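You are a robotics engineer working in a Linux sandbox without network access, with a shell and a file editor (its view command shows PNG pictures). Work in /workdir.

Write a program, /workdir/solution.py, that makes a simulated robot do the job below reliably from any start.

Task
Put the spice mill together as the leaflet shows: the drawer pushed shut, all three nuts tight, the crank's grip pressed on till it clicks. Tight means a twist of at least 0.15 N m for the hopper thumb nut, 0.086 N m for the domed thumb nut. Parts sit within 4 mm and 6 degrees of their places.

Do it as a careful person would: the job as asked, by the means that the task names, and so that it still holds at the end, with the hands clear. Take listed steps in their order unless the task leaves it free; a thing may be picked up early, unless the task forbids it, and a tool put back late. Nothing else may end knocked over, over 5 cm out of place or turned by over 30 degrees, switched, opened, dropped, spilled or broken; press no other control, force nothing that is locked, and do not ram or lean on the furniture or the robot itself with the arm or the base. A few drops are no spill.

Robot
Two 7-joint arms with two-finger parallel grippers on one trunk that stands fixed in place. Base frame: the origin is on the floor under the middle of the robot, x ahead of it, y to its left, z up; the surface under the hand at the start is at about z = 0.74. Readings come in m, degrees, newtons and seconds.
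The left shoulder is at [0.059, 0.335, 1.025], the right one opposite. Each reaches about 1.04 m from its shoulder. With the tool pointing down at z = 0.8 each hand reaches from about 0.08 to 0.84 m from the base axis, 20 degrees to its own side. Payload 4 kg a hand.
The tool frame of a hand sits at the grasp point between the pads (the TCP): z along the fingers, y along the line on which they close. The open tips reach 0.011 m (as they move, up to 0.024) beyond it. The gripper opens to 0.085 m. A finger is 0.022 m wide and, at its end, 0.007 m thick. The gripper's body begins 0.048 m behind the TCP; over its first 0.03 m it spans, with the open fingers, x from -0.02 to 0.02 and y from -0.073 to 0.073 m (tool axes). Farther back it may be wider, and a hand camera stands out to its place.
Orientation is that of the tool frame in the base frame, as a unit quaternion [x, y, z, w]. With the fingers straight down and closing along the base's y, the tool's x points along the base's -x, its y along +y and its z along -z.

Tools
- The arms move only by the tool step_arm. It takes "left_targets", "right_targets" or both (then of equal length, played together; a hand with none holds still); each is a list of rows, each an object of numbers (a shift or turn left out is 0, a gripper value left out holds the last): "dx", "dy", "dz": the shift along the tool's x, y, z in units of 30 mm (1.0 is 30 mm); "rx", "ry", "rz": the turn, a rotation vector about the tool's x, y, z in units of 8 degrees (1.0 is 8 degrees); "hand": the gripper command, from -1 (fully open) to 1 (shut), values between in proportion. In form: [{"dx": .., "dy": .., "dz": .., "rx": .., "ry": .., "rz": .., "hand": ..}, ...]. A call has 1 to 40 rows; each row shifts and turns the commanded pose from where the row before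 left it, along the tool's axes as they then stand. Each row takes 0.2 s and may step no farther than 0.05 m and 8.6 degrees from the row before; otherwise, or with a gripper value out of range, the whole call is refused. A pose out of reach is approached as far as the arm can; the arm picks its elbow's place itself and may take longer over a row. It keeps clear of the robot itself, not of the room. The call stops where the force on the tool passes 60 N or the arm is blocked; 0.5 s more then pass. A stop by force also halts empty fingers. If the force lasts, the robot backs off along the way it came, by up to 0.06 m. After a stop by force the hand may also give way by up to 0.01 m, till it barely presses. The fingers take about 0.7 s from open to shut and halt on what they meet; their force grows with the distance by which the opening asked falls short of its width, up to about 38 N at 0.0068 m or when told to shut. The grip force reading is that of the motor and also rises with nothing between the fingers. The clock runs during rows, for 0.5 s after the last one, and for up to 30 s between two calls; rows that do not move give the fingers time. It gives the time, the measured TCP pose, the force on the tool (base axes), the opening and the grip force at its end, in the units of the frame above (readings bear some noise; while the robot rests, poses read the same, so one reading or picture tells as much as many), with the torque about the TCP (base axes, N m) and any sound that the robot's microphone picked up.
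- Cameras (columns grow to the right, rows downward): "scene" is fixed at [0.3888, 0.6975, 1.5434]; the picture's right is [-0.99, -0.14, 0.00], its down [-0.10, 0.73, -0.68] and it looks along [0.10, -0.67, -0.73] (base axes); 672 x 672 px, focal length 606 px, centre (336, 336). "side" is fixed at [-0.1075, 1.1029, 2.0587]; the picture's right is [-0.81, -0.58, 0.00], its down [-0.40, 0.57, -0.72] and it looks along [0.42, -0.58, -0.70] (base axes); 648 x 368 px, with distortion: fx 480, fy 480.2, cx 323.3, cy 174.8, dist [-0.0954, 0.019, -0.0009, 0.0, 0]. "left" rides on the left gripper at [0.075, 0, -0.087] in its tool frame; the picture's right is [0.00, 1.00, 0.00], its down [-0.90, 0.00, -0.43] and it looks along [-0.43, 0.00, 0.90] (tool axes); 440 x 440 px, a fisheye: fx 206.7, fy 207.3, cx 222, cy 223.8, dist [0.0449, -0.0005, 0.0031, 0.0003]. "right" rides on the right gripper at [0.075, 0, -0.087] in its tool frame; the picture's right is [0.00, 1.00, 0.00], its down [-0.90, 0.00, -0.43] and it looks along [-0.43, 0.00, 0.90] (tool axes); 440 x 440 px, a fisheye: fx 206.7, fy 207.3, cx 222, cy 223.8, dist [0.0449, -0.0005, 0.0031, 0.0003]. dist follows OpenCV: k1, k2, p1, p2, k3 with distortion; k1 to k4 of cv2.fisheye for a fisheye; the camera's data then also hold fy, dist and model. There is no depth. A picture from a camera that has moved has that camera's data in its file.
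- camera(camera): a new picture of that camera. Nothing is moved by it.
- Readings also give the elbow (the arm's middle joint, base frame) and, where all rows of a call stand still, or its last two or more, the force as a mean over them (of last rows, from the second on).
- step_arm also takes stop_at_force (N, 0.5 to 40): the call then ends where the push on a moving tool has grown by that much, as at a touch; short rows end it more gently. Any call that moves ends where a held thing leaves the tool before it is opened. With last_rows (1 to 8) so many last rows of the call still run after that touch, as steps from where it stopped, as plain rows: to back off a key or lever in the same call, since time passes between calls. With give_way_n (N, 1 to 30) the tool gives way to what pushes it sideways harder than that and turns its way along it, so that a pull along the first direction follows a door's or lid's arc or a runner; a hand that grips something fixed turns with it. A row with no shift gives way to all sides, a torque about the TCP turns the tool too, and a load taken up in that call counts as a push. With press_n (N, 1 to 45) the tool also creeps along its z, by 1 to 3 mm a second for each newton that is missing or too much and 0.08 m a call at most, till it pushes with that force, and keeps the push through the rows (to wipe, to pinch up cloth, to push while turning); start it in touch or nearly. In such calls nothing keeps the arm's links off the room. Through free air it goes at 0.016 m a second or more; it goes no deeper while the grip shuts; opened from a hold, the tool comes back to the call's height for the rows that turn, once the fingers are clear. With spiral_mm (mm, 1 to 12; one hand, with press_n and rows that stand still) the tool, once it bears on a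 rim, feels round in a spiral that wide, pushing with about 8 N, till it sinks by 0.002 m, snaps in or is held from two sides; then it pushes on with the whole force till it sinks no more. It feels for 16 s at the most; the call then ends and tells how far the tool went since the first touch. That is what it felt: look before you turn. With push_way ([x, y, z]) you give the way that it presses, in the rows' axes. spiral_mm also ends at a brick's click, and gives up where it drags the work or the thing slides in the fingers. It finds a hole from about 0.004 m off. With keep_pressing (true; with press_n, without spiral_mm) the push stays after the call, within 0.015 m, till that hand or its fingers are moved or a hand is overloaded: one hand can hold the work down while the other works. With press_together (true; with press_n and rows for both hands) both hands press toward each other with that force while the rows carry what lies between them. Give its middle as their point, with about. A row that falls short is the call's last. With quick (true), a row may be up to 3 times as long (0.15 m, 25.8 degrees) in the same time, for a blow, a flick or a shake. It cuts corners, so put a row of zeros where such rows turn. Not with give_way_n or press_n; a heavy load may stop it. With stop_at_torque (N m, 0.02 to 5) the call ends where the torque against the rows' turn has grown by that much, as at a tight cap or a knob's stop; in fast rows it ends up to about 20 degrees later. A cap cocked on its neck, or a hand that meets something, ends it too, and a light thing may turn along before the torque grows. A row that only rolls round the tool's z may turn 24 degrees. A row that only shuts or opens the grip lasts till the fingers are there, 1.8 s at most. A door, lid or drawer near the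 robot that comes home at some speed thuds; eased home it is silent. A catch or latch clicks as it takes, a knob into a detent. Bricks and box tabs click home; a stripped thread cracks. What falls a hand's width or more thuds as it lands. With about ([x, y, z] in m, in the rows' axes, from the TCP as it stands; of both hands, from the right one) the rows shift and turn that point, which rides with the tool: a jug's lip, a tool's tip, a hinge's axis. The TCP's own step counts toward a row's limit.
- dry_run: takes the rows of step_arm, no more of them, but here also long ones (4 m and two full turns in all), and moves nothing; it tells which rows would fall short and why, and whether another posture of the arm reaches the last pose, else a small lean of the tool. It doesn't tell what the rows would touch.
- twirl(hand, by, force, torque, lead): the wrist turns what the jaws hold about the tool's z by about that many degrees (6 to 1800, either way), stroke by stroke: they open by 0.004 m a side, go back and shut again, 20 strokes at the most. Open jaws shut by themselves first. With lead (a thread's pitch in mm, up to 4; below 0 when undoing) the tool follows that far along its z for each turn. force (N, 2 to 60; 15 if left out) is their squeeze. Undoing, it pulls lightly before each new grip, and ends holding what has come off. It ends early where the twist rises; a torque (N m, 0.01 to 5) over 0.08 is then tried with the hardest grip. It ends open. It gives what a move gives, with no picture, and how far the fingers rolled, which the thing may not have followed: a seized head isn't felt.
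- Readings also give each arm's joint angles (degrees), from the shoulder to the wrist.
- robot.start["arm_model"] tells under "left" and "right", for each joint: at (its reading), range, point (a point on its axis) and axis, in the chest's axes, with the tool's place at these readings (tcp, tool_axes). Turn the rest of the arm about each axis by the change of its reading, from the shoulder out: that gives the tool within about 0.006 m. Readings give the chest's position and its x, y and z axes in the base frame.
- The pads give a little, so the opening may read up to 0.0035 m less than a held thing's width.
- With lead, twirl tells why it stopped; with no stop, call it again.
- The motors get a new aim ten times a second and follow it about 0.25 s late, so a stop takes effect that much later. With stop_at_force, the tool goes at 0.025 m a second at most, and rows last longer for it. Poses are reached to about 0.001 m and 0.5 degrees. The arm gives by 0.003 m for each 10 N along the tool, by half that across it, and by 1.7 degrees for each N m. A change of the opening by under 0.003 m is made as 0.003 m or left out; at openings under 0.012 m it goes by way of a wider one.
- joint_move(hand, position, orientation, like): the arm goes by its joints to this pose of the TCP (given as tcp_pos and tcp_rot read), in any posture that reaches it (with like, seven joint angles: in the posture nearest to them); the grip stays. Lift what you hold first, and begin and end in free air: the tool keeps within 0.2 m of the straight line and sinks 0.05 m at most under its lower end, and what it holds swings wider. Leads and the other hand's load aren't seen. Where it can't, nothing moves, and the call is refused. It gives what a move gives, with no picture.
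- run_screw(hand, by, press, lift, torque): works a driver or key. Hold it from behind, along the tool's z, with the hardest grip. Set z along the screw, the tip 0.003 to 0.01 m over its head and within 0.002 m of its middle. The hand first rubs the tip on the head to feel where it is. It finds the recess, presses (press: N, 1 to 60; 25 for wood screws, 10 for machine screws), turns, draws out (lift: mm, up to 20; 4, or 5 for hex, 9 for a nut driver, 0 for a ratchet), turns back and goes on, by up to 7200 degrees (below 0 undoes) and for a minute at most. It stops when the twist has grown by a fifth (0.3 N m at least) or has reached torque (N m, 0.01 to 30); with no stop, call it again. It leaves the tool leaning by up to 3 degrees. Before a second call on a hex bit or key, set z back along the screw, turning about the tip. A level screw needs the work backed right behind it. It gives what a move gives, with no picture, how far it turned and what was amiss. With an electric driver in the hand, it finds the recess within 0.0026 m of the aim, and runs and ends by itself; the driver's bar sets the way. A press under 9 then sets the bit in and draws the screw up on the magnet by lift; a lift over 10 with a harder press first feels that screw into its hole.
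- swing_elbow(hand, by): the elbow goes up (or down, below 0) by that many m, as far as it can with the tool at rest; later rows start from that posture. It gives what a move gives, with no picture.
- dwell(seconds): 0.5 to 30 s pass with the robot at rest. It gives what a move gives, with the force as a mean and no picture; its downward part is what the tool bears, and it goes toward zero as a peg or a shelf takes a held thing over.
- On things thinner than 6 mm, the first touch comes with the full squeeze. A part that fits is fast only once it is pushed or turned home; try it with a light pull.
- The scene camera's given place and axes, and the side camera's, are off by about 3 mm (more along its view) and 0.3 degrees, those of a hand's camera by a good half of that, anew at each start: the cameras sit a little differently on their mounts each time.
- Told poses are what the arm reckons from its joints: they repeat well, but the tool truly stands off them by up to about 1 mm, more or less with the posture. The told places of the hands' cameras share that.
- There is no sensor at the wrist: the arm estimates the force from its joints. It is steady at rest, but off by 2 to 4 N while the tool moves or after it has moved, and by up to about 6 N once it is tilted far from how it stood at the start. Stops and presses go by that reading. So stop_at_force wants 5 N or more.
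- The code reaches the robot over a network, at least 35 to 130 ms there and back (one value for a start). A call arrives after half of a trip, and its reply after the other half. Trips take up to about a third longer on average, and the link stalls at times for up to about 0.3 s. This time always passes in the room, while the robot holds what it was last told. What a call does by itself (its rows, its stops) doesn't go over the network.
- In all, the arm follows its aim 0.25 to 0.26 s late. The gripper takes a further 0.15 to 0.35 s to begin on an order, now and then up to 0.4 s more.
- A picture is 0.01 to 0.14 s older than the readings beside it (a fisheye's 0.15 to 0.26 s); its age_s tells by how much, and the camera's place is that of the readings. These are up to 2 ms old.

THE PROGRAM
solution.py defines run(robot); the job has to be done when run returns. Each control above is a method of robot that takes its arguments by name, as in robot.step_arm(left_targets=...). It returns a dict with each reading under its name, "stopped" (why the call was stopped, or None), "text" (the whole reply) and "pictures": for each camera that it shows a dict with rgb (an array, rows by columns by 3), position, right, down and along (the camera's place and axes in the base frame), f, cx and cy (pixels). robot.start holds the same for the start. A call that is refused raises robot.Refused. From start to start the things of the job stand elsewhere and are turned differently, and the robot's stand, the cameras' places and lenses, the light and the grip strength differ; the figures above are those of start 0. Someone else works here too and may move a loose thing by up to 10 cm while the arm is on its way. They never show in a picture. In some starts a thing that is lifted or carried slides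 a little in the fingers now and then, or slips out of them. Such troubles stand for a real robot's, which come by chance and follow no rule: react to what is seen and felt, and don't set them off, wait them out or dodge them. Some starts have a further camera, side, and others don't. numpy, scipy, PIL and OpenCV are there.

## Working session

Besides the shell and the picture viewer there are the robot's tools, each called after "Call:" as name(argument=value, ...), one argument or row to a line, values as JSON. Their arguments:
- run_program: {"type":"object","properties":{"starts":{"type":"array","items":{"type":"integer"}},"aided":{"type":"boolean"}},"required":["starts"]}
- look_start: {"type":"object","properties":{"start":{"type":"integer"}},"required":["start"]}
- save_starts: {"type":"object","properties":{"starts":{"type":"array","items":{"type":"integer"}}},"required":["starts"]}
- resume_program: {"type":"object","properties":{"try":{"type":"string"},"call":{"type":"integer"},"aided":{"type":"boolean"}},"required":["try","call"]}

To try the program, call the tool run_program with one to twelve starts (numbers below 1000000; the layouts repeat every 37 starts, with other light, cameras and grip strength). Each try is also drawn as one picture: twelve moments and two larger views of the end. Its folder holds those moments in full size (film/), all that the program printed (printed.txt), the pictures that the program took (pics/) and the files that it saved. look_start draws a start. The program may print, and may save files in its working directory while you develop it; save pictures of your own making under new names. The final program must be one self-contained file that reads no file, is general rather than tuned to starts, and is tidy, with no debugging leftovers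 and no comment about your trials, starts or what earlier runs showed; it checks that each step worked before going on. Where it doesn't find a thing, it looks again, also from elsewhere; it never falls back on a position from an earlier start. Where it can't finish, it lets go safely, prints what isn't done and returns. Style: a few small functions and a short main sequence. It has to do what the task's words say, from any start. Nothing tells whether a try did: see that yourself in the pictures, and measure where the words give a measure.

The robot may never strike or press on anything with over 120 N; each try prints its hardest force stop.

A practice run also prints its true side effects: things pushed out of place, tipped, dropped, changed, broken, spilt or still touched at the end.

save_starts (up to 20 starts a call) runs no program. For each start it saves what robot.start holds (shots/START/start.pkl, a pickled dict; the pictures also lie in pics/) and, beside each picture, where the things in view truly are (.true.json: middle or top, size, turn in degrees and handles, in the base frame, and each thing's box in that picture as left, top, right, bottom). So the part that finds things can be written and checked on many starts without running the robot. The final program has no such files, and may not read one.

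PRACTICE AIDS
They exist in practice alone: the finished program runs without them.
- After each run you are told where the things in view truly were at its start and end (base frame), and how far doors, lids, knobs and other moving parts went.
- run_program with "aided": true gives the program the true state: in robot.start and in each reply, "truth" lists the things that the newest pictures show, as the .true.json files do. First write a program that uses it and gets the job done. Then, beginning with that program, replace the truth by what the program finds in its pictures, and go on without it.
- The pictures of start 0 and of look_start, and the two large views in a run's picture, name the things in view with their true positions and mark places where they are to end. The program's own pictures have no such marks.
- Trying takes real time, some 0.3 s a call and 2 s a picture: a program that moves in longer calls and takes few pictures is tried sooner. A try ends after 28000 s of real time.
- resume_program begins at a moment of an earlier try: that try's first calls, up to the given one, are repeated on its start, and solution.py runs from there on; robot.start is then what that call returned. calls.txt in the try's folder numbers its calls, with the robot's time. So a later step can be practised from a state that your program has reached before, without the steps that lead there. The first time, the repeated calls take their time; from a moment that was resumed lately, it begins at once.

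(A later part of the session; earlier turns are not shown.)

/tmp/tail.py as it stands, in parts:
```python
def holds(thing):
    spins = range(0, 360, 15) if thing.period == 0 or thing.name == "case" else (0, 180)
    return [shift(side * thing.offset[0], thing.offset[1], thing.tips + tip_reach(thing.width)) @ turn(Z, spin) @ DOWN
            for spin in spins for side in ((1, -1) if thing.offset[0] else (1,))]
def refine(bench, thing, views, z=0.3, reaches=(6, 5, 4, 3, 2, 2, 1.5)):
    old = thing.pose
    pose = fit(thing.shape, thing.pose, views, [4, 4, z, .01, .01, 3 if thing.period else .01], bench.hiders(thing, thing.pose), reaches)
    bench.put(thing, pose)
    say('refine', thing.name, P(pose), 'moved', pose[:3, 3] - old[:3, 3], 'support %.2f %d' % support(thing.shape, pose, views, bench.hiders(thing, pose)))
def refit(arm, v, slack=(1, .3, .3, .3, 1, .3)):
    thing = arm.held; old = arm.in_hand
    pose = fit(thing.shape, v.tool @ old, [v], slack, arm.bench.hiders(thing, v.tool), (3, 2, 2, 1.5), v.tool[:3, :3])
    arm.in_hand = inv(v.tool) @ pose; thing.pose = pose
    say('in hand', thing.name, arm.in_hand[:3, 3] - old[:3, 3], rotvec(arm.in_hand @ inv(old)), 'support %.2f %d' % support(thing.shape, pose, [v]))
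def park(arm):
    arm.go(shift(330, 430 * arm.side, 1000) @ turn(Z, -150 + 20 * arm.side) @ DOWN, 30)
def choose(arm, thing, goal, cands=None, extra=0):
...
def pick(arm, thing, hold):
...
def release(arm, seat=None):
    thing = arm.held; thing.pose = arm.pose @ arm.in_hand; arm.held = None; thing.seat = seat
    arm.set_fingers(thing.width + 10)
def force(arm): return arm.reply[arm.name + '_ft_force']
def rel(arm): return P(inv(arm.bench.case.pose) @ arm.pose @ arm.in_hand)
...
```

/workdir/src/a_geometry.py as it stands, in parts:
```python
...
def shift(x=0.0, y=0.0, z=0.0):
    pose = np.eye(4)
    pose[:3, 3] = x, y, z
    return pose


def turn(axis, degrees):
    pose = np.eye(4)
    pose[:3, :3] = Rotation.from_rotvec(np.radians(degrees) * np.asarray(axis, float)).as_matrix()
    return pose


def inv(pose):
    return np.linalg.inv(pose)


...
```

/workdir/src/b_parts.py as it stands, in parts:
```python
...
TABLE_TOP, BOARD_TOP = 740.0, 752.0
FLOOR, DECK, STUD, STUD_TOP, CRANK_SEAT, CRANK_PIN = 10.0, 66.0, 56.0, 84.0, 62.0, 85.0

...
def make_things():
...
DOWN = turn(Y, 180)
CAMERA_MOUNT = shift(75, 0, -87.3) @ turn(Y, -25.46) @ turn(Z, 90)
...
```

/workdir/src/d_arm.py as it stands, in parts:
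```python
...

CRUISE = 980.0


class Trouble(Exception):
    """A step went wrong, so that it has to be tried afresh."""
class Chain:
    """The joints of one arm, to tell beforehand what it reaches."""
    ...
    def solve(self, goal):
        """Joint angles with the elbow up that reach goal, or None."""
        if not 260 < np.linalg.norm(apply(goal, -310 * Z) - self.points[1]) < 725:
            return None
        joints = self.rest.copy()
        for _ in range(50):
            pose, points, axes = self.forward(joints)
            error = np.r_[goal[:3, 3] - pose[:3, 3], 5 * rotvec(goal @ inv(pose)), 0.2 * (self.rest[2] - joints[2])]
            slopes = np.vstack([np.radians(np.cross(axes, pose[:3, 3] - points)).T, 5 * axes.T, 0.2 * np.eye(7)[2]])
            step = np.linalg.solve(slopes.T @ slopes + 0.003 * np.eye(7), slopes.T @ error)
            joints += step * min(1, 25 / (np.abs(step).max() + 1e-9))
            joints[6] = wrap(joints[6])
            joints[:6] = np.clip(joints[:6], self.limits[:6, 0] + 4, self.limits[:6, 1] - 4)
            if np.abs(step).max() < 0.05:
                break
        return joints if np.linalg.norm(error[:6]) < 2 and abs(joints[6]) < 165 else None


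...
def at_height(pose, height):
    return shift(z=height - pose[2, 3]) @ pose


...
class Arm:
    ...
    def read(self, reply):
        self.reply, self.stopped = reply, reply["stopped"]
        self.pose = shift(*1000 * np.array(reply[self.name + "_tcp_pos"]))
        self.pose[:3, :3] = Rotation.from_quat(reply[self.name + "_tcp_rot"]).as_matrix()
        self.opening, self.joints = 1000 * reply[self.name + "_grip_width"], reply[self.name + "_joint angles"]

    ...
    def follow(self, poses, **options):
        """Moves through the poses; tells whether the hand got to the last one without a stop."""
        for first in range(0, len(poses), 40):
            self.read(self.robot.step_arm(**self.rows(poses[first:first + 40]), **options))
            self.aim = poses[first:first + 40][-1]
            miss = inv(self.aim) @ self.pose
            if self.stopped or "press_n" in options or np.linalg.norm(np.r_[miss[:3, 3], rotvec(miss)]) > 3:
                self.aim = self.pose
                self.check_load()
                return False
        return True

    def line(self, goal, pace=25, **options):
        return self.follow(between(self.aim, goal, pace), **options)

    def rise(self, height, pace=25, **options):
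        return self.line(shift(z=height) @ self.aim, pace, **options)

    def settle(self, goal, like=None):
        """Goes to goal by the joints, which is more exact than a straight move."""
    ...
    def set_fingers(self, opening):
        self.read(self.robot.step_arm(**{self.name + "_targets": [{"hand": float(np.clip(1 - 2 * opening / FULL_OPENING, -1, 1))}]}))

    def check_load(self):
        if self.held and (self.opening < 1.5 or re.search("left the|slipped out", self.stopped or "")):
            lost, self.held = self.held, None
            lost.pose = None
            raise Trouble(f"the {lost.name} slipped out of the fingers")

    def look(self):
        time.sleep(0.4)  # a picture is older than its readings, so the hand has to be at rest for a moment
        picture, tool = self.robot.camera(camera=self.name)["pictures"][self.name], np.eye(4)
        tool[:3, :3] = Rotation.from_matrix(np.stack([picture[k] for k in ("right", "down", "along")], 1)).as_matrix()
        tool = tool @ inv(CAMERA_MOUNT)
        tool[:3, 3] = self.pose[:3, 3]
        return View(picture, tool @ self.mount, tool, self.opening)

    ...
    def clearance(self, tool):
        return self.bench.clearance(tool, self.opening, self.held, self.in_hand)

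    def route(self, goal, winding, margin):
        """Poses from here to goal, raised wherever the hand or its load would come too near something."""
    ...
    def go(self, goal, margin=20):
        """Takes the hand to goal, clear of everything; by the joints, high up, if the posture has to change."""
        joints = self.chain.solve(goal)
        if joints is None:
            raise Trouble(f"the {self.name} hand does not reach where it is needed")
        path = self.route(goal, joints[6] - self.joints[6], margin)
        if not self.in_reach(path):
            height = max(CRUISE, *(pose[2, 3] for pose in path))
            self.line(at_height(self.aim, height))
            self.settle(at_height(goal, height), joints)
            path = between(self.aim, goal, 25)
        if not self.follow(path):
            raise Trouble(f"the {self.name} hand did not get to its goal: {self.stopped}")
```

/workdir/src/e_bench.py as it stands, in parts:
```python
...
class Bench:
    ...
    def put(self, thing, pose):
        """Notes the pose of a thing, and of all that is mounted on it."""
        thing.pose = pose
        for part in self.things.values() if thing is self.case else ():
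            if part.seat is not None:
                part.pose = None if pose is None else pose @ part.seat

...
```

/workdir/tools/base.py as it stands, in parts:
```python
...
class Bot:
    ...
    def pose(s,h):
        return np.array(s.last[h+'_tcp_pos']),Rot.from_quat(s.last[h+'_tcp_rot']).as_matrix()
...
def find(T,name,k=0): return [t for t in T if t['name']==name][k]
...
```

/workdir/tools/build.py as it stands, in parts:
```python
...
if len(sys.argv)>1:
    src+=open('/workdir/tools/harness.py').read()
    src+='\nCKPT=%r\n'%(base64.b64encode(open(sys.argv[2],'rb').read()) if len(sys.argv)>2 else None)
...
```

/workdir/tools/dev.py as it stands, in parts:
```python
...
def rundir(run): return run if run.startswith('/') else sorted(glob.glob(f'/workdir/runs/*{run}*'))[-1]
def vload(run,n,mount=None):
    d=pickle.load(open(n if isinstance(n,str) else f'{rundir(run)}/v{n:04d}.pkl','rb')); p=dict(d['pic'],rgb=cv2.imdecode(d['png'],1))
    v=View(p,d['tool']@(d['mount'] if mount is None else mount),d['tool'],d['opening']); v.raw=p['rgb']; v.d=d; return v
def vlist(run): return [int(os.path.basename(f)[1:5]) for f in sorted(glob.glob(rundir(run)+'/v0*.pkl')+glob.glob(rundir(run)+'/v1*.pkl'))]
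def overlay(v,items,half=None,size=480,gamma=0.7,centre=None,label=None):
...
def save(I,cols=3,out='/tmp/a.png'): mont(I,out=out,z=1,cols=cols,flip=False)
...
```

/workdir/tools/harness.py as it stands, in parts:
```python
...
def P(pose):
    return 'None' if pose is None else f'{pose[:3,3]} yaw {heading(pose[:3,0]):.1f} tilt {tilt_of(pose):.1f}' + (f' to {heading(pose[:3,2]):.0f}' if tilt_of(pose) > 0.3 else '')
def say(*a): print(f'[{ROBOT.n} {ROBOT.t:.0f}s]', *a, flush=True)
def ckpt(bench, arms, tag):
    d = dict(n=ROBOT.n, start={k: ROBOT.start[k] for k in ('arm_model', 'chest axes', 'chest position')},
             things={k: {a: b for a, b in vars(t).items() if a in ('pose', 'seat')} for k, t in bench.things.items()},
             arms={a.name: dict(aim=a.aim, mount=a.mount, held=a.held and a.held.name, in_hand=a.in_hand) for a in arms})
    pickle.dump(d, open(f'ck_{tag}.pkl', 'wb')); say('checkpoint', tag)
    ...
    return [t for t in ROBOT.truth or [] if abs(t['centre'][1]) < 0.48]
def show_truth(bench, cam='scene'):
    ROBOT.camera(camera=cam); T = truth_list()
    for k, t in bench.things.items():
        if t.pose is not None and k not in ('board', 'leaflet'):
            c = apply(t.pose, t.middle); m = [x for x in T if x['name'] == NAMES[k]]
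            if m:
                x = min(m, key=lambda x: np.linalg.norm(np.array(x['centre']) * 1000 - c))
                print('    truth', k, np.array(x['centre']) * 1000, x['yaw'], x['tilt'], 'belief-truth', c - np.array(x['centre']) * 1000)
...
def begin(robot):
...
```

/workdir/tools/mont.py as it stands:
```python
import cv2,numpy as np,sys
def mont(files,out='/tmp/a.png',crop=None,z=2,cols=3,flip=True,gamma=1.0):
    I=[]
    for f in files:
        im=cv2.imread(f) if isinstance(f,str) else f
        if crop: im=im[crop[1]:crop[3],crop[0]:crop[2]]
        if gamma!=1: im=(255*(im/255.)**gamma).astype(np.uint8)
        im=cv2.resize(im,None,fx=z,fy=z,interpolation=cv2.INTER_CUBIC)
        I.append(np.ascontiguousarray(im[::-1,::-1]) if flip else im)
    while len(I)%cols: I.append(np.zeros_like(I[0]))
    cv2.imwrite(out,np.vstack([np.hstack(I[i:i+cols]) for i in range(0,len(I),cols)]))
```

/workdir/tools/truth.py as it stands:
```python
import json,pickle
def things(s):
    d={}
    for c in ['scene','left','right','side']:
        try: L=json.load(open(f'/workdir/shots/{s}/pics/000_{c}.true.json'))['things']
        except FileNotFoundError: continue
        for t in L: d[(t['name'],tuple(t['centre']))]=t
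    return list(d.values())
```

```bash
cd /workdir; cat > tools/show.py <<'E'
import sys; sys.path.insert(0,'/workdir/tools')
from dev import *
# show.py run names n1 n2 ... : overlays believed poses (from the next view's record) on the views
run,names=sys.argv[1],sys.argv[2].split(','); T=make_things(); I=[]; L=vlist(run)
for n in map(int,sys.argv[3:]):
    v=vload(run,n); nx=[m for m in L if m>n]; d=pickle.load(open(f'{rundir(run)}/v{nx[0]:04d}.pkl','rb')) if nx and not os.environ.get('SAME') else v.d
    items=[]
    for k in names:
        k={'nut1':'first nut','nut2':'second nut','dome':'domed nut'}.get(k,k)
        if k not in T: continue
        p=v.tool@(d['in_hand'] if d['held']==k else v.d['in_hand']) if v.d['held']==k else d['poses'][k]
        if p is not None: items.append((T[k].shape,p))
    H=os.environ.get('HALF'); I.append(overlay(v,items,size=int(os.environ.get('SIZE',520)),label=n,half=H and float(H)))
save(I,cols=min(int(os.environ.get('COLS',3)),len(I)))
E
SIZE=700 COLS=2 python3 tools/show.py 009 case,drawer 33 43; cat runs/009_start27/calllog.txt | cut -c1-220 | sed -n 17,44p
```

```text
23 38.9 step_arm {'left_targets': 5, 'stop_at_force': 6} p=[520.  313.2 800.5] w=19.6 F=[1.8, 0.7, 0.2] T=[-0.09, 0.2, 0.25] j=[ -6  40 -12 102  12  40 -16]  []
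24 39.6 joint_move {'hand': 'left'} p=[519.9 313.2 801. ] w=19.6 F=[2.1, 0.3, 0.3] T=[-0.04, 0.25, 0.25] j=[ -6  39 -12 102  12  40 -16]  []
25 40.8 step_arm {'left_targets': 1} p=[520.  313.2 801.1] w=5.2 F=[2.1, 0.1, 0.3] T=[-0.02, 0.23, 0.26] j=[ -6  39 -12 102  12  40 -16]  []
26 42.1 step_arm {'left_targets': 4} p=[519.8 313.5 813. ] w=4.8 F=[1.2, 0.4, -0.6] T=[-0.06, 0.18, 0.07] j=[ -6  38 -13 102  12  42 -16]  []
28 dry 'every row is in reach'
29 52.1 step_arm {'left_targets': 40} p=[349.5  23.5 873. ] w=4.8 F=[1.2, 1.0, 0.9] T=[-0.05, 0.25, 0.07] j=[  4  54 -77 104  56  72 157]  []
30 53.6 step_arm {'left_targets': 5} p=[338.6   7.1 809.1] w=4.8 F=[0.5, 1.8, -0.9] T=[-0.16, 0.03, 0.05] j=[  9  61 -73 107  65  68 164]  []
32 55.3 joint_move {'hand': 'left'} p=[350.8   6.6 810.5] w=4.8 F=[2.4, 1.9, -0.5] T=[-0.28, 0.39, 0.1] j=[  8  61 -73 106  65  68 166]  []
34 56.9 joint_move {'hand': 'left'} p=[351.1   6.8 810.8] w=4.8 F=[1.5, 0.8, -1.3] T=[-0.08, 0.24, 0.17] j=[  8  60 -72 106  64  67 167]  []
35 58.6 step_arm {'left_targets': 6, 'stop_at_force': 6} p=[371.    6.5 811.1] w=4.8 F=[1.0, 0.2, -0.8] T=[-0.03, 0.16, 0.01] j=[  7  61 -72 103  64  68 170]  []
37 61.3 step_arm {'left_targets': 7, 'stop_at_force': 6} p=[397.1   3.5 811.2] w=4.8 F=[0.1, 1.9, 1.1] T=[-0.25, 0.11, 0.02] j=[  7  62 -71  99  64  69 173]  []
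39 64.0 step_arm {'left_targets': 8, 'stop_at_force': 6} p=[428.4   4.3 811.4] w=4.8 F=[-0.5, 0.4, -0.3] T=[0.0, -0.03, 0.09] j=[  4  68 -78  94  70  77 175]  []
41 65.8 step_arm {'left_targets': 1} p=[428.7   3.6 811.6] w=14.8 F=[0.9, 0.3, -0.4] T=[0.0, 0.16, 0.07] j=[  4  68 -78  94  69  77 175]  []
42 67.0 step_arm {'left_targets': 3} p=[428.5   4.  871.6] w=14.8 F=[1.4, 0.8, -1.0] T=[-0.18, 0.23, 0.06] j=[  4  69 -89  91  69  88 175]  []
```

View /tmp/a.png

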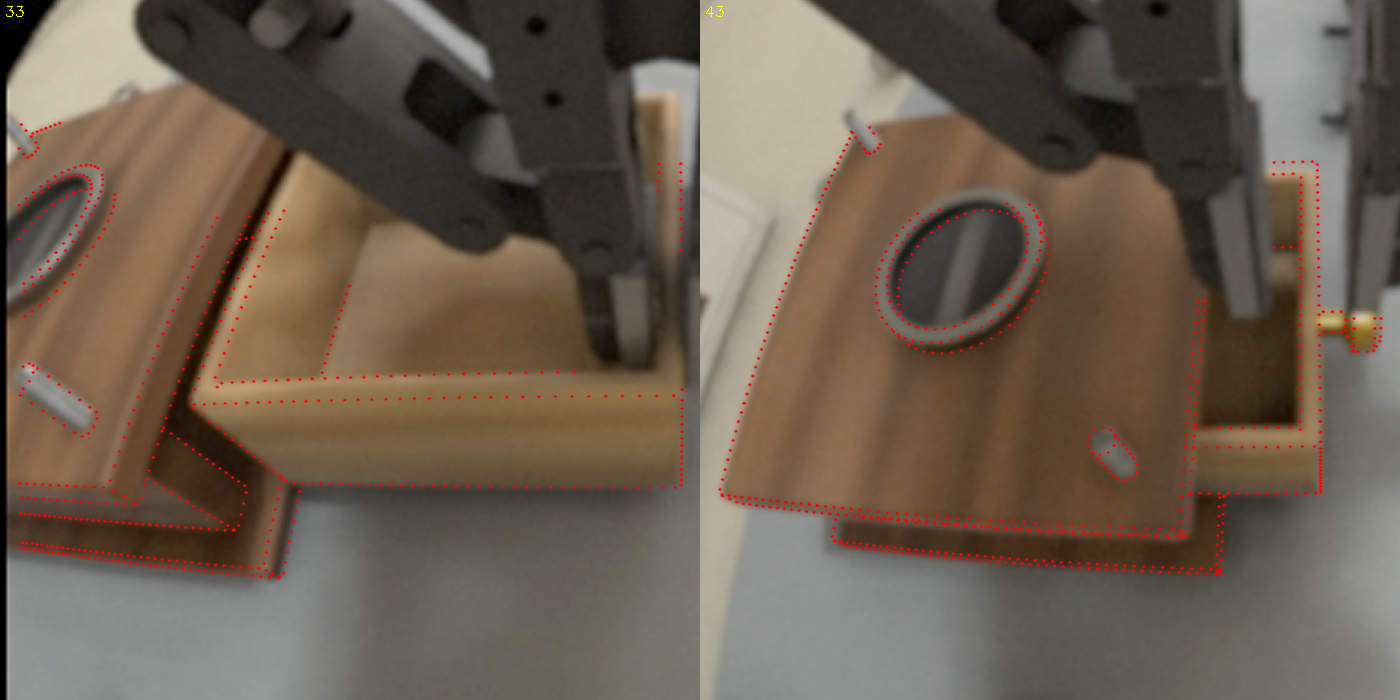

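```bash
cd /workdir; cat > /tmp/r.py <<'E'
import sys; sys.path.insert(0,'/workdir/tools')
from dev import *
st=pickle.load(open('/workdir/shots/27/start.pkl','rb'))
for h in ('left','right'):
    c=Chain(st,h)
    for y in (0,30,90,180,270,320): print(h,y,c.solve(shift(500,0,850)@turn(Z,y)@DOWN))
t=time.time(); [c.solve(shift(500,0,850)@turn(Z,y)@DOWN) for y in range(100)]; print(time.time()-t)
C=shift(523,-19,751)@turn(Z,-90.7)
I=[]
for n in (4,6,14,16):
    try: v=vload('009',n)
    except Exception as e: print(e); continue
    v=vload('009',n,vload('009',43).d['mount'] if v.d['hand']=='left' else shift(2.8,.3,-3.9)@CAMERA_MOUNT)
    I.append(overlay(v,[(make_things()['case'].shape,C)],size=600,label=n))
save(I,2)
E
python3 /tmp/r.py; ls runs/009*/; head -16 runs/009_start27/calllog.txt | cut -c1-200
```

```text
left 0 [ 23.67  45.71 -23.92  79.6   19.82  58.83 128.56]
left 30 [ 23.67  45.71 -23.92  79.6   19.82  58.83  98.56]
left 90 [ 23.67  45.7  -23.91  79.6   19.82  58.83  38.57]
left 180 [ 23.66  45.7  -23.92  79.61  19.82  58.83 -51.44]
left 270 [  23.66   45.71  -23.92   79.6    19.83   58.83 -141.45]
left 320 None
right 0 [  4.27  72.23 -85.2   78.64  71.64  88.96  98.01]
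right 30 [  4.26  72.23 -85.2   78.66  71.64  88.96 128.  ]
right 90 None
right 180 [  4.25  72.23 -85.19  78.64  71.64  88.96 -81.97]
right 270 [  4.27  72.24 -85.2   78.62  71.65  88.97   8.03]
right 320 [  4.27  72.23 -85.19  78.63  71.64  88.96  58.02]
0.3605344295501709
[Errno 2] No such file or directory: '/workdir/runs/009_start27/v0004.pkl'
[Errno 2] No such file or directory: '/workdir/runs/009_start27/v0014.pkl'
calllog.txt
calls.txt
ck_drawer_front.pkl
ck_drawer_half.pkl
ck_start.pkl
film
film.png
log.txt
pics
printed.txt
solution.py
v0003.pkl
v0006.pkl
v0013.pkl
v0016.pkl
v0020.pkl
v0022.pkl
v0027.pkl
v0031.pkl
v0033.pkl
v0036.pkl
v0038.pkl
v0040.pkl
v0043.pkl
1 dry 'every row is in reach'
2 6.6 step_arm {'right_targets': 17} p=[ 502.6 -137.5  930. ] w=85.2 F=[0.5, 1.0, 0.3] T=[-0.12, -0.05, -0.12] j=[  2  34 -34  88  20  64   9]  []
4 dry 'every row is in reach'
5 9.3 step_arm {'right_targets': 8} p=[ 501.9 -198.2  929.6] w=85.2 F=[0.2, 0.2, 0.0] T=[-0.04, -0.1, -0.02] j=[  4  28 -18  93  10  60 -36]  []
7 dry 'every row is in reach'
8 13.5 step_arm {'right_targets': 14} p=[ 329.4 -429.4  999.7] w=85.2 F=[-0.4, 0.9, -0.1] T=[-0.21, -0.14, -0.02] j=[-32   1 -11 115   0  64  30]  []
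9 dry 'left hand would fall short: row 10, 11, 12, 13, 14, 15, 16, 17 (row 10: joint 6, 7 at its end (1 is at the shoulder); short by 0.003 m and 3.0 degrees; another posture of the arm reaches the la
10 14.4 step_arm {'left_targets': 1} p=[ 539.5   66.4 1063.3] w=85.2 F=[2.2, 2.3, 0.3] T=[-0.3, 0.28, 0.08] j=[ 18  36 -24  56  14  91 143]  []
11 26.2 joint_move {'hand': 'left'} p=[ 503.9  101.5 1063.6] w=85.2 F=[0.1, 0.6, -1.5] T=[-0.03, -0.03, 0.0] j=[ 25  26  -3  69   1  85 -78]  []
12 28.0 step_arm {'left_targets': 6} p=[503.2 101.4 930. ] w=85.2 F=[1.6, -0.6, -0.1] T=[0.06, 0.21, 0.12] j=[ 24  32  -4  86   3  63 -79]  []
14 dry 'every row is in reach'
15 30.7 step_arm {'left_targets': 8} p=[504.  161.4 930.4] w=85.2 F=[-0.5, 1.3, 0.8] T=[-0.21, -0.19, 0.03] j=[  9  30 -18  90  11  61 -20]  []
17 33.0 step_arm {'left_targets': 1} p=[503.9 161.1 930. ] w=19.6 F=[-0.2, 0.0, 1.3] T=[0.03, -0.16, 0.03] j=[  9  30 -18  90  11  61 -20]  []
18 dry 'every row is in reach'
19 35.2 step_arm {'left_targets': 8} p=[520.6 313.3 850.3] w=19.6 F=[-0.1, 0.3, 1.3] T=[0.0, -0.05, 0.11] j=[ -6  34 -12  99  10  47 -14]  []
21 36.8 step_arm {'left_targets': 2} p=[520.1 313.3 821.5] w=19.6 F=[3.1, 1.3, -0.3] T=[-0.07, 0.42, 0.06] j=[ -6  37 -12 101  10  43 -14]  []
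```

```bash
cd /workdir; python3 - <<'E'
p='src/d_arm.py'; s=open(p).read()
s=s.replace("path = self.route(goal, joints[6] - self.joints[6], margin)","path = self.route(goal, self.side * (self.joints[6] - joints[6]), margin)")
s=s.replace("joints = self.rest.copy()","joints = EASY_POSTURE.copy()").replace("0.2 * (self.rest[2] - joints[2])","0.2 * (EASY_POSTURE[2] - joints[2])")
s=s.replace("CRUISE = 980.0\n","CRUISE = 980.0\nEASY_POSTURE = np.array([10.0, 35, -20, 90, 15, 60, 0])\n")
open(p,'w').write(s)
p='src/b_parts.py'; s=open(p).read()
s=s.replace("= 10.0, 66.0","= 8.0, 66.0")
open(p,'w').write(s)
E
cat > exp/e2.py <<'E'
def lower(arm, seat, start, tag, below=2):
    bench, thing = arm.bench, arm.held; case = bench.case
    at = lambda dz: case.pose @ shift(z=dz) @ seat @ inv(arm.in_hand)
    arm.go(at(start + 8), 10); arm.settle(at(start + 4))
    v = arm.look(); refit(arm, v); refine(bench, case, [v], 1)
    arm.settle(at(start + 2))
    v = arm.look(); refit(arm, v); refine(bench, case, [v], 1)
    arm.settle(at(start + 2)); say('above', rel(arm), force(arm))
    ckpt(bench, ARMS, tag + '_above')
    arm.line(at(-below), 3, stop_at_force=5); say('down', rel(arm), force(arm), arm.stopped)
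    v = arm.look(); refit(arm, v); refine(bench, case, [v], 1); say('seen', rel(arm))
def both_choose(thing, goal):
    for a in ARMS[::1 if thing.pose[1, 3] > 0 else -1]:
        try: return a, choose(a, thing, goal)
        except TypeError: pass
def run(robot):
    global ARMS
    bench, arms = begin(robot); L, R = ARMS = arms; T = bench.things; case = bench.case; d = T['drawer']
    try:
        L.rise(100); L.settle(L.aim, L.chain.solve(L.aim))
        L.set_fingers(0)
        def pusher(y, side): return case.pose @ shift(0, y, 29) @ turn(X, 20) @ turn(Z, 90 * side) @ DOWN @ shift(11 * side, 0, -(24 - 6))
        y0 = (inv(case.pose) @ d.pose)[1, 3] - 70
        side = 1 if L.chain.solve(pusher(y0, 1)) is not None else -1
        say('side', side, L.chain.solve(pusher(y0, 1)), L.chain.solve(pusher(y0, -1)), L.clearance(pusher(y0 - 8, side)))
        L.go(pusher(y0 - 10, side), 10); L.look()
        L.line(pusher(-76 + 3, side), 4, stop_at_force=8); say('pushed', force(L), L.stopped, L.reply['text'][-300:])
        L.line(pusher(-105, side))
        v = L.look(); d.pose = case.pose @ shift(0, -6, FLOOR); refine(bench, case, [v], 1); refine(bench, d, [v], 1); say(P(inv(case.pose) @ d.pose))
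        d.seat = inv(case.pose) @ d.pose
        show_truth(bench)
        for name, seat, start in [('ring', shift(z=DECK), 6), ('spindle', shift(z=DECK), 16), ('hopper', shift(z=DECK) @ turn(Z, 45), 46)]:
            t = T[name]
            if name == 'hopper': park(L)
            if not t.period: t.pose = shift(*t.pose[:3, 3])
            a = R if name == 'hopper' else L
            opts = [(s, h) for s in ([seat @ turn(Z, k) for k in ((0, 180) if t.period else (0, 90, 180, 270))]) for h in holds(t)[::1 if t.period else 6]]
            def cost(o):
                js = [a.chain.solve(p @ o[1]) for p in (t.pose, case.pose @ o[0])]
                return 1e9 if any(j is None for j in js) else sum(abs(j[6]) for j in js) - 20 * min(10, bench.clearance(t.pose @ o[1], t.width + 14, without=(t,)), 0) 
            seat, h = min(opts, key=cost)
            pick(a, t, h); lower(a, seat, start, name); release(a, seat); a.rise(50)
            v = a.look(); refine(bench, case, [v], 1); refine(bench, t, [v], 1); say(P(inv(case.pose) @ t.pose))
            ckpt(bench, arms, name); show_truth(bench)
    except Exception: traceback.print_exc(file=sys.stdout)
E
python3 - <<'E'
p='/workdir/tools/harness.py'; s=open(p).read()
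s=s.replace("def show_truth(bench, cam='scene'):","def show_truth(bench, cam='scene', only=None):").replace("if t.pose is not None and k not in ('board', 'leaflet'):","if t.pose is not None and k not in ('board', 'leaflet') and (only or k == 'case' or t.seat is not None):")
open(p,'w').write(s)
E
./b e2 runs/009_start27/ck_drawer_half.pkl
```

```text
825 lines
```

Call:
resume_program(
  try="009_start27",
  call=43,
  aided=true,
)

```text
start 27: the program ran to its end; ended at 140 s after 37 calls; force stops 0; side effects: none; picture: runs/010_start27/film.png
truly, at the start (base frame, m): mill case middle [0.523, -0.019, 0.794], turned -91.0 degrees; mill drawer middle [0.498, 0.271, 0.774], turned -177.0 degrees; grinding ring middle [0.625, 0.145, 0.76], turned -179.0 degrees; mill spindle middle [0.509, 0.113, 0.795], turned -50.0 degrees; hopper middle [0.576, -0.21, 0.779], turned -91.0 degrees; mill crank middle [0.407, -0.185, 0.77], turned -91.0 degrees; hopper thumb nut middle [0.681, -0.225, 0.748], turned -2.0 degrees; hopper thumb nut middle [0.651, -0.107, 0.76], turned 159.0 degrees; domed thumb nut middle [0.344, -0.267, 0.762], turned -105.0 degrees; crank grip middle [0.47, -0.133, 0.765], turned -21.0 degrees; grey work board middle [0.488, -0.019, 0.75], turned -91.0 degrees; leaflet middle [0.811, 0.095, 0.873], turned -90.0 degrees
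truly, at the end (base frame, m): mill case middle [0.529, -0.02, 0.794], turned -89.0 degrees; mill drawer middle [0.515, -0.02, 0.782], turned -89.0 degrees; grinding ring middle [0.529, -0.02, 0.826], turned 92.0 degrees; mill spindle middle [0.509, 0.113, 0.795], turned -50.0 degrees; hopper middle [0.576, -0.21, 0.779], turned -91.0 degrees; mill crank middle [0.407, -0.185, 0.77], turned -91.0 degrees; hopper thumb nut middle [0.681, -0.225, 0.748], turned -2.0 degrees; hopper thumb nut middle [0.651, -0.107, 0.76], turned 159.0 degrees; domed thumb nut middle [0.344, -0.267, 0.762], turned -105.0 degrees; crank grip middle [0.47, -0.131, 0.764], turned 14.0 degrees; grey work board middle [0.488, -0.019, 0.75], turned -91.0 degrees; leaflet middle [0.811, 0.095, 0.873], turned -90.0 degrees
```

```bash
cd /workdir; cat $(ls -d runs/* | tail -1)/log.txt
```

```text
[46 88s] side 1 [ 43.3  40.2 -20.  111.1  60.4  34.6  69.6] [  43.3   40.2  -20.   111.1   60.4   34.6 -110.4] 7.452258751376758
[50 101s] pushed [-0.6, 2.6, -0.8] None 0.0852
right_gripper_force: 0.0
right_joint angles: [-31.4, 1.0, -11.0, 114.7, 0.2, 64.5, 30.0]
right_elbow: [0.0621, -0.338, 1.4461]
left joints allow a turn about the tool's z of: [110.0, -360.0]
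chest position: [0.0, -0.0001, 1.0247]
chest axes: [[1.0, 0.0, 0.0], [0.0, 1.0, 0.0], [0.0, 0.0, 1.0]]
[52 102s] refine case [530.4 -19.9 751.8] yaw -89.2 tilt 0.0 moved [ 4.4 -0.8  0.4] support 0.68 51
[52 102s] refine drawer [520.  -19.2 759.4] yaw -89.5 tilt 0.0 moved [0. 0. 0.] support 0.00 0
[52 102s] [ -0.9 -10.4   7.6] yaw -0.4 tilt 0.0
    truth case [529. -20. 794.] -89.0 0 belief-truth [ 1.8 -0.2  0.2]
    truth drawer [515. -20. 782.] -89.0 0 belief-truth [-3.6  0.4 -0.6]
[57 114s] refine ring [625.3 145.4 751.9] yaw 0.0 tilt 0.0 moved [ 0.2  0.2 -0.1] support 0.67 178
[59 115s] refine ring [625.8 145.  751.9] yaw 0.0 tilt 0.0 moved [ 0.5 -0.4 -0. ] support 0.58 176
[62 120s] gripped 42.0 25.2
[64 122s] in hand ring [-0.3 -0.  -0. ] [-0.  -0.5  0. ] support 0.51 153
[68 127s] in hand ring [-0.1 -0.   0. ] [ 0.  -0.2  0. ] support 0.67 153
[68 127s] refine case [529.1 -20.8 751.4] yaw -89.2 tilt 0.0 moved [-1.3 -0.9 -0.4] support 0.69 350
[70 129s] in hand ring [-0.1  0.   0.1] [ 0.  -0.2  0. ] support 0.61 153
[70 129s] refine case [529.2 -20.4 750.8] yaw -89.1 tilt 0.0 moved [ 0.   0.4 -0.7] support 0.67 359
[71 130s] above [-0.1 -0.3 73.4] yaw 0.0 tilt 0.3 to 0 [0.4, 0.8, 0.1]
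[71 130s] checkpoint ring_above
[72 131s] down [ 0.1  0.  67.1] yaw 0.0 tilt 0.3 to 0 [-0.2, 1.6, 4.7] None
[73 131s] in hand ring [-0.1 -0.  -0. ] [ 0.  -0.7  0. ] support 0.55 153
[73 131s] refine case [529.  -20.3 751. ] yaw -89.1 tilt 0.0 moved [-0.2  0.1  0.2] support 0.69 383
[73 131s] seen [ 0.1  0.2 66.9] yaw -0.0 tilt 1.0 to -1
[76 135s] refine case [529.1 -19.8 751.2] yaw -88.9 tilt 0.0 moved [0.1 0.6 0.2] support 0.72 370
[76 135s] refine ring [529.7 -19.9 817.1] yaw -88.9 tilt 0.0 moved [ 0.6 -0.2 -0. ] support 0.66 157
[76 135s] [ 0.2  0.6 66. ] yaw 0.0 tilt 0.0
[76 135s] checkpoint ring
    truth case [529. -20. 794.] -89.0 0 belief-truth [ 0.4 -0.2 -0.5]
    truth drawer [515. -20. 782.] -89.0 0 belief-truth [-5.   0.4 -1.2]
    truth ring [529. -20. 826.] 92.0 0 belief-truth [ 0.9 -0.1 -0.9]
Traceback (most recent call last):
  File "solution.py", line 822, in run
    pick(a, t, h); lower(a, seat, start, name); release(a, seat); a.rise(50)
    ~~~~^^^^^^^^^
  File "solution.py", line 765, in pick
    arm.go(shift(z=50) @ thing.pose @ hold)
    ~~~~~~^^^^^^^^^^^^^^^^^^^^^^^^^^^^^^^^^
  File "solution.py", line 598, in go
    raise Trouble(f"the {self.name} hand did not get to its goal: {self.stopped}")
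<run_path>.Trouble: the left hand did not get to its goal: None
```

```bash
cd /workdir; cut -c1-230 runs/010_start27/calllog.txt; tail -3 runs/010_start27/calls.txt; head -3 runs/010_start27/calls.txt
```

```text
44 70.7 step_arm {'left_targets': 5} p=[427.5   3.9 971.6] w=14.8 F=[0.3, -1.1, -0.3] T=[0.28, 0.02, 0.02] j=[   6   69 -105   82   71  107  175]  []
45 87.3 joint_move {'hand': 'left'} p=[428.6   3.9 971.5] w=14.8 F=[1.9, 0.1, 0.0] T=[0.03, 0.38, 0.04] j=[  30   30  -19   83   11   69 -141]  []
46 88.4 step_arm {'left_targets': 1} p=[428.6   3.9 971.6] w=0.0 F=[1.8, 0.3, 0.0] T=[0.02, 0.37, 0.04] j=[  30   30  -19   83   11   69 -141]  []
47 dry 'every row is in reach'
48 96.9 step_arm {'left_targets': 38} p=[381.2 -21.  793.4] w=0.0 F=[0.0, 0.8, -0.6] T=[-0.15, -0.1, -0.02] j=[ 23  53 -56 112  81  60  56]  []
50 100.7 step_arm {'left_targets': 14, 'stop_at_force': 8} p=[436.4 -20.1 794.1] w=0.0 F=[-0.6, 2.6, -0.8] T=[-0.47, 0.12, -0.08] j=[ 19  55 -55 105  80  59  65]  []
51 101.8 step_arm {'left_targets': 2} p=[405.4 -19.9 794.4] w=0.0 F=[1.1, 0.8, 0.3] T=[-0.06, 0.01, -0.06] j=[ 21  54 -55 109  80  59  60]  []
54 104.4 step_arm {'left_targets': 1} p=[405.4 -20.  794. ] w=56.4 F=[1.1, 0.7, 0.3] T=[-0.04, 0.0, -0.05] j=[ 21  54 -55 109  80  59  60]  []
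55 dry 'every row is in reach'
56 114.0 step_arm {'left_targets': 38} p=[625.  144.9 833. ] w=56.4 F=[0.7, 0.8, 1.8] T=[-0.15, 0.0, 0.07] j=[  2  55 -34  68  30  66 -37]  []
58 115.4 step_arm {'left_targets': 2} p=[625.7 144.6 801.8] w=56.4 F=[0.2, 0.7, 1.2] T=[-0.09, 0.07, 0.12] j=[  3  57 -33  70  31  62 -37]  []
60 117.5 step_arm {'left_targets': 5, 'stop_at_force': 6} p=[626.1 144.7 781.6] w=56.4 F=[1.1, 1.4, -1.2] T=[-0.04, 0.13, 0.04] j=[  3  58 -32  70  31  60 -38]  []
61 118.4 joint_move {'hand': 'left'} p=[626.1 144.7 781.9] w=56.4 F=[1.4, 0.3, 1.5] T=[0.08, 0.21, 0.03] j=[  4  58 -30  70  30  59 -37]  []
62 120.2 step_arm {'left_targets': 1} p=[626.  144.9 782.1] w=42.0 F=[3.1, 0.9, 2.1] T=[-0.18, 0.38, 0.04] j=[  4  58 -30  71  30  59 -37]  []
63 121.6 step_arm {'left_targets': 4} p=[625.3 144.8 793.8] w=42.0 F=[-0.7, 0.0, -0.1] T=[-0.02, -0.16, -0.13] j=[  4  57 -30  71  29  60 -37]  []
65 dry 'every row is in reach'
66 126.4 step_arm {'left_targets': 15} p=[531.  -20.  862.7] w=42.0 F=[1.7, 0.3, 0.3] T=[-0.01, 0.19, -0.02] j=[ 14  56 -51  70  43  72  26]  []
67 127.2 joint_move {'hand': 'left'} p=[530.9 -20.2 858.4] w=42.0 F=[1.0, 2.2, 0.0] T=[-0.24, 0.11, 0.03] j=[ 14  57 -51  70  43  72  26]  []
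69 128.6 joint_move {'hand': 'left'} p=[528.9 -20.6 855.5] w=42.0 F=[0.4, 0.7, 0.7] T=[0.06, 0.02, -0.01] j=[ 14  57 -51  70  43  71  25]  []
71 130.0 joint_move {'hand': 'left'} p=[528.8 -20.6 854.4] w=42.0 F=[0.4, 0.8, 0.1] T=[0.01, -0.01, -0.01] j=[ 14  57 -51  70  43  71  25]  []
72 131.4 step_arm {'left_targets': 4, 'stop_at_force': 5} p=[529.1 -20.8 848.1] w=42.0 F=[-0.2, 1.6, 4.7] T=[0.11, 0.2, 0.08] j=[ 14  57 -50  71  43  70  25]  []
74 133.5 step_arm {'left_targets': 1} p=[529.1 -20.9 848. ] w=52.4 F=[1.1, 0.3, -0.5] T=[0.07, 0.13, 0.09] j=[ 14  57 -50  71  43  70  25]  []
75 134.7 step_arm {'left_targets': 3} p=[529.  -20.9 895.9] w=52.4 F=[0.9, 0.1, -0.8] T=[0.0, 0.2, -0.04] j=[ 14  54 -52  67  40  76  27]  []
78 136.9 step_arm {'left_targets': 1} p=[529.2 -20.7 895.1] w=24.4 F=[1.0, 0.3, -1.0] T=[-0.01, 0.21, -0.04] j=[ 14  54 -52  67  40  76  27]  []
79 dry 'every row is in reach'
80 140.2 step_arm {'left_targets': 13} p=[508.3 113.1 867.8] w=24.4 F=[1.2, 0.6, -0.2] T=[-0.07, 0.11, 0.07] j=[  6  40 -33  90  24  57 -46]  []
78 136.9 s step_arm
79 137.0 s dry_run
80 140.2 s step_arm
1 2.6 s dry_run
2 6.6 s step_arm
3 7.0 s camera
```

```bash
cd /workdir; python3 - <<'E'
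p='src/d_arm.py'; s=open(p).read()
a=s.index("            self.aim = poses[first"); b=s.index("    def line(")
s=s[:a]+'''            yielded = self.stopped or "press_n" in options or "give_way_n" in options
            self.aim = self.pose if yielded else poses[first:first + 40][-1]
            self.check_load()
            if self.stopped:
                return False
        return True

'''+s[b:]
s=s.replace('''        if not self.follow(path):
            raise Trouble(f"the {self.name} hand did not get to its goal: {self.stopped}")
''','''        if not self.follow(path) or np.linalg.norm(self.pose[:3, 3] - goal[:3, 3]) > 12:
            self.aim = self.pose
            raise Trouble(f"the {self.name} hand did not get to its goal: {self.stopped}")
        self.settle(goal)
''')
open(p,'w').write(s)
s=open('exp/e2.py').read()
a=s.index("        L.rise(100)"); b=s.index("        for name, seat")
s=s[:a]+"        L.aim = shift(z=-3) @ L.aim\n"+s[b:]
s=s.replace("[('ring', shift(z=DECK), 6), ","[").replace("refine(bench, case, [v], 1)","refine(bench, case, [v], .01)").replace("        L.aim =","        bench.put(case, at_height(case.pose, 752)); L.aim =").replace("arm.go(at(start + 8), 10); arm.settle(at(start + 4))","arm.go(at(start + 5), 10)")
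open('exp/e3.py','w').write(s)
E
./b e3 runs/010_start27/ck_ring.pkl
```

```text
815 lines
```

Call:
resume_program(
  try="010_start27",
  call=76,
  aided=true,
)

```text
start 27: the program ran to its end; ended at 201 s after 53 calls; force stops 0; side effects: none; picture: runs/011_start27/film.png
truly, at the start (base frame, m): mill case middle [0.523, -0.019, 0.794], turned -91.0 degrees; mill drawer middle [0.498, 0.271, 0.774], turned -177.0 degrees; grinding ring middle [0.625, 0.145, 0.76], turned -179.0 degrees; mill spindle middle [0.509, 0.113, 0.795], turned -50.0 degrees; hopper middle [0.576, -0.21, 0.779], turned -91.0 degrees; mill crank middle [0.407, -0.185, 0.77], turned -91.0 degrees; hopper thumb nut middle [0.681, -0.225, 0.748], turned -2.0 degrees; hopper thumb nut middle [0.651, -0.107, 0.76], turned 159.0 degrees; domed thumb nut middle [0.344, -0.267, 0.762], turned -105.0 degrees; crank grip middle [0.47, -0.133, 0.765], turned -21.0 degrees; grey work board middle [0.488, -0.019, 0.75], turned -91.0 degrees; leaflet middle [0.811, 0.095, 0.873], turned -90.0 degrees
truly, at the end (base frame, m): mill case middle [0.529, -0.02, 0.794], turned -89.0 degrees; mill drawer middle [0.515, -0.02, 0.782], turned -89.0 degrees; grinding ring middle [0.529, -0.02, 0.826], turned 92.0 degrees; mill spindle middle [0.529, -0.02, 0.861], turned -139.0 degrees; hopper middle [0.529, -0.019, 0.845], turned 136.0 degrees; mill crank middle [0.407, -0.185, 0.77], turned -91.0 degrees; hopper thumb nut middle [0.681, -0.225, 0.748], turned -2.0 degrees; hopper thumb nut middle [0.651, -0.107, 0.76], turned 159.0 degrees; domed thumb nut middle [0.344, -0.267, 0.762], turned -105.0 degrees; crank grip middle [0.47, -0.131, 0.764], turned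 14.0 degrees; grey work board middle [0.488, -0.019, 0.75], turned -91.0 degrees; leaflet middle [0.811, 0.095, 0.873], turned -90.0 degrees
```

```bash
cd /workdir; cat $(ls -d runs/* | tail -1)/log.txt
```

```text
[81 143s] refine spindle [509.3 114.1 752.3] yaw 0.0 tilt 0.0 moved [ 0.5  1.  -0. ] support 0.52 201
[83 144s] refine spindle [509.4 113.2 752.2] yaw 0.0 tilt 0.0 moved [ 0.1 -0.8 -0.1] support 0.59 200
[86 148s] gripped 10.4 24.9
[88 150s] in hand spindle [-0.  -0.1  0. ] [-0.   0.1 -0. ] support 0.41 167
[92 155s] in hand spindle [-0.4  0.1  0. ] [ 0.2 -0.4 -0. ] support 0.50 169
[92 155s] refine case [529.7 -19.9 752. ] yaw -89.0 tilt 0.0 moved [ 0.7 -0.1 -0. ] support 0.63 370
[94 156s] in hand spindle [-0.7 -0.1  0. ] [ 0.1 -0.4  0. ] support 0.46 170
[94 156s] refine case [529.5 -19.7 752. ] yaw -88.9 tilt 0.0 moved [-0.2  0.2 -0. ] support 0.64 366
[95 157s] above [ 0.2  0.6 83.8] yaw -0.1 tilt 0.1 [0.6, 1.8, -0.7]
[95 157s] checkpoint spindle_above
[96 160s] down [ 0.2 -0.  66.4] yaw -0.1 tilt 0.1 [0.5, 1.0, 2.9] stopped in row 7 (left hand): the force on the tool changed by as much as was asked; the commanded pose now lies on the row's line, as far along as the tool got
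[97 160s] in hand spindle [0.1 0.1 0. ] [-0.  -0.1 -0. ] support 0.35 170
[97 160s] refine case [529.2 -20.1 752. ] yaw -88.7 tilt 0.0 moved [-0.3 -0.5 -0. ] support 0.61 350
[97 160s] seen [-0.2  0.1 66.4] yaw -0.2 tilt 0.1
[100 162s] refine case [529.1 -20.5 752. ] yaw -89.3 tilt 0.0 moved [-0.1 -0.3 -0. ] support 0.63 362
[100 162s] refine spindle [529.3 -20.9 817.9] yaw -89.3 tilt 0.0 moved [ 0.1 -0.4 -0.1] support 0.43 177
[100 162s] [ 0.4  0.1 65.9] yaw 0.0 tilt 0.0
[100 162s] checkpoint spindle
    truth case [529. -20. 794.] -89.0 0 belief-truth [ 0.5 -0.8  0.4]
    truth drawer [515. -20. 782.] -89.0 0 belief-truth [-4.9 -0.2 -0.4]
    truth spindle [530. -20. 861.] -139.0 0 belief-truth [-0.5 -1.  -0.4]
    truth ring [529. -20. 826.] 92.0 0 belief-truth [ 0.3 -0.7 -0.1]
[109 176s] refine hopper [ 576.1 -210.   751.7] yaw -90.7 tilt 0.0 moved [ 0.4 -0.2 -0. ] support 0.79 554
[111 178s] refine hopper [ 576.1 -210.2  751.6] yaw -90.6 tilt 0.0 moved [ 0.  -0.2 -0.1] support 0.76 507
[114 182s] gripped 20.8 25.0
[116 183s] in hand hopper [-0.5 -0.1 -0.2] [ 0.1 -0.5  0.1] support 0.75 483
[120 191s] in hand hopper [-0.1  0.  -0.1] [ 0.  -0.3 -0. ] support 0.73 483
[120 191s] refine case [529.6 -20.1 752. ] yaw -89.3 tilt 0.0 moved [ 0.5  0.4 -0. ] support 0.76 187
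[122 192s] in hand hopper [-0.  0. -0.] [-0.  -0.1  0. ] support 0.75 483
[122 192s] refine case [529.5 -20.  752. ] yaw -89.2 tilt 0.0 moved [-0.1  0.1 -0. ] support 0.76 187
[123 193s] above [  0.4   0.3 114.3] yaw -134.9 tilt 0.3 [-0.1, -0.1, -3.4]
[123 193s] checkpoint hopper_above
[124 197s] down [-0.5 -0.4 65.8] yaw -134.9 tilt 0.2 [-0.1, 0.1, -0.3] None
[125 197s] in hand hopper [ 0.1 -0.  -0.2] [ 0.  -0.1 -0. ] support 0.66 445
[125 197s] refine case [529.4 -20.2 752. ] yaw -89.2 tilt 0.0 moved [-0.2 -0.2 -0. ] support 0.74 205
[125 197s] seen [-0.7 -0.1 66. ] yaw -134.9 tilt 0.1
[128 200s] refine case [529.4 -20.  752. ] yaw -89.2 tilt 0.0 moved [ 0.1  0.2 -0. ] support 0.80 265
[128 200s] refine hopper [529.3 -19.2 818.1] yaw 136.0 tilt 0.0 moved [-0.1  0.8  0.1] support 0.77 480
[128 200s] [-0.8 -0.1 66.1] yaw -134.8 tilt 0.0
[128 200s] checkpoint hopper
    truth case [529. -20. 794.] -89.0 0 belief-truth [ 0.8 -0.4  0.4]
    truth drawer [515. -20. 782.] -89.0 0 belief-truth [-4.6  0.3 -0.4]
    truth hopper [529. -19. 845.] 136.0 0 belief-truth [-0.1 -0.2  0.4]
    truth spindle [529. -20. 861.] -139.0 1 belief-truth [ 0.6 -0.2 -0.3]
    truth ring [529. -20. 826.] 92.0 0 belief-truth [ 0.6 -0.2 -0.1]
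```

```bash
cd /workdir; python3 - <<'E'
s=open('exp/e3.py').read()
a=s.index("def lower"); b=s.index("def both_choose")
open('exp/common.py','a').write(s[a:b])
E
cat > exp/e4.py <<'E'
def txt(a): 
    t = a.reply['text']; return t[:t.find('time:')], {k: v for k, v in a.reply.items() if not any(w in k for w in ('left', 'right', 'chest', 'text', 'pictures', 'truth'))}, a.reply[a.name + '_wrist_torque'], force(a)
def run(robot):
    global ARMS
    bench, arms = begin(robot); L, R = ARMS = arms; T = bench.things; case = bench.case; d = T['drawer']
    try:
        t = T['second nut']; t.tips = 9; a = R; t.pose = shift(*t.pose[:3, 3])
        opts = [(shift(-STUD, -STUD, DECK + 4) @ turn(Z, k), h) for k in (45, 225) for h in holds(t)[::2]]
        def cost(o):
            js = [a.chain.solve(p @ o[1]) for p in (t.pose, case.pose @ o[0])]
            return 1e9 if any(j is None for j in js) else abs(js[0][6]) + 3 * abs(js[1][6] + 60)
        seat, h = min(opts, key=cost)
        pick(a, t, h)
        at = lambda dz: case.pose @ shift(z=dz) @ seat @ inv(a.in_hand)
        a.go(at(20), 10)
        for k in range(2):
            v = a.look(); refit(a, v); refine(bench, case, [v], .01); a.settle(at(17))
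        ckpt(bench, arms, 'nut_above')
        a.line(at(0), 2, stop_at_force=5); say('down', rel(a), force(a), a.stopped)
        v = a.look(); refit(a, v)
        for k in range(4):
            a.follow([a.aim @ turn(Z, 15 * (i + 1)) for i in range(3)], press_n=4); say('turn', rel(a), txt(a), a.joints)
        a.look()
        ckpt(bench, arms, 'nut_started')
        for k in range(2):
            a.read(ROBOT.twirl(hand=a.name, by=360, lead=1.0, force=15, torque=0.17)); a.aim = a.pose; say('twirl', rel(a), txt(a), a.opening, a.joints)
            t.pose = a.pose @ a.in_hand; held, a.held = a.held, None
            v = a.look(); refine(bench, t, [v], 2); a.held = held
        t.seat = seat; show_truth(bench)
    except Exception: traceback.print_exc(file=sys.stdout)
E
./b e4 runs/011_start27/ck_hopper.pkl
```

```text
822 lines
```

Call:
resume_program(
  try="011_start27",
  call=128,
  aided=true,
)

```text
start 27: the program ran to its end; ended at 277 s after 31 calls; force stops 1, the hardest at 60 N; side effects: sm hopper is still touched; picture: runs/012_start27/film.png
truly, at the start (base frame, m): mill case middle [0.523, -0.019, 0.794], turned -91.0 degrees; mill drawer middle [0.498, 0.271, 0.774], turned -177.0 degrees; grinding ring middle [0.625, 0.145, 0.76], turned -179.0 degrees; mill spindle middle [0.509, 0.113, 0.795], turned -50.0 degrees; hopper middle [0.576, -0.21, 0.779], turned -91.0 degrees; mill crank middle [0.407, -0.185, 0.77], turned -91.0 degrees; hopper thumb nut middle [0.681, -0.225, 0.748], turned -2.0 degrees; hopper thumb nut middle [0.651, -0.107, 0.76], turned 159.0 degrees; domed thumb nut middle [0.344, -0.267, 0.762], turned -105.0 degrees; crank grip middle [0.47, -0.133, 0.765], turned -21.0 degrees; grey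 work board middle [0.488, -0.019, 0.75], turned -91.0 degrees; leaflet middle [0.811, 0.095, 0.873], turned -90.0 degrees
truly, at the end (base frame, m): mill case middle [0.513, 0.04, 0.794], turned -89.0 degrees; mill drawer middle [0.498, 0.04, 0.782], turned -89.0 degrees; grinding ring middle [0.512, 0.04, 0.826], turned 92.0 degrees; mill spindle middle [0.513, 0.04, 0.861], turned -139.0 degrees; hopper middle [0.513, 0.04, 0.845], turned 137.0 degrees; mill crank middle [0.407, -0.185, 0.77], turned -91.0 degrees; hopper thumb nut middle [0.681, -0.225, 0.748], turned -2.0 degrees; hopper thumb nut middle [0.456, 0.094, 0.836], turned -57.0 degrees; domed thumb nut middle [0.344, -0.267, 0.762], turned -105.0 degrees; crank grip middle [0.47, -0.131, 0.764], turned 14.0 degrees; grey work board middle [0.488, -0.019, 0.75], turned -91.0 degrees; leaflet middle [0.811, 0.095, 0.873], turned -90.0 degrees
```

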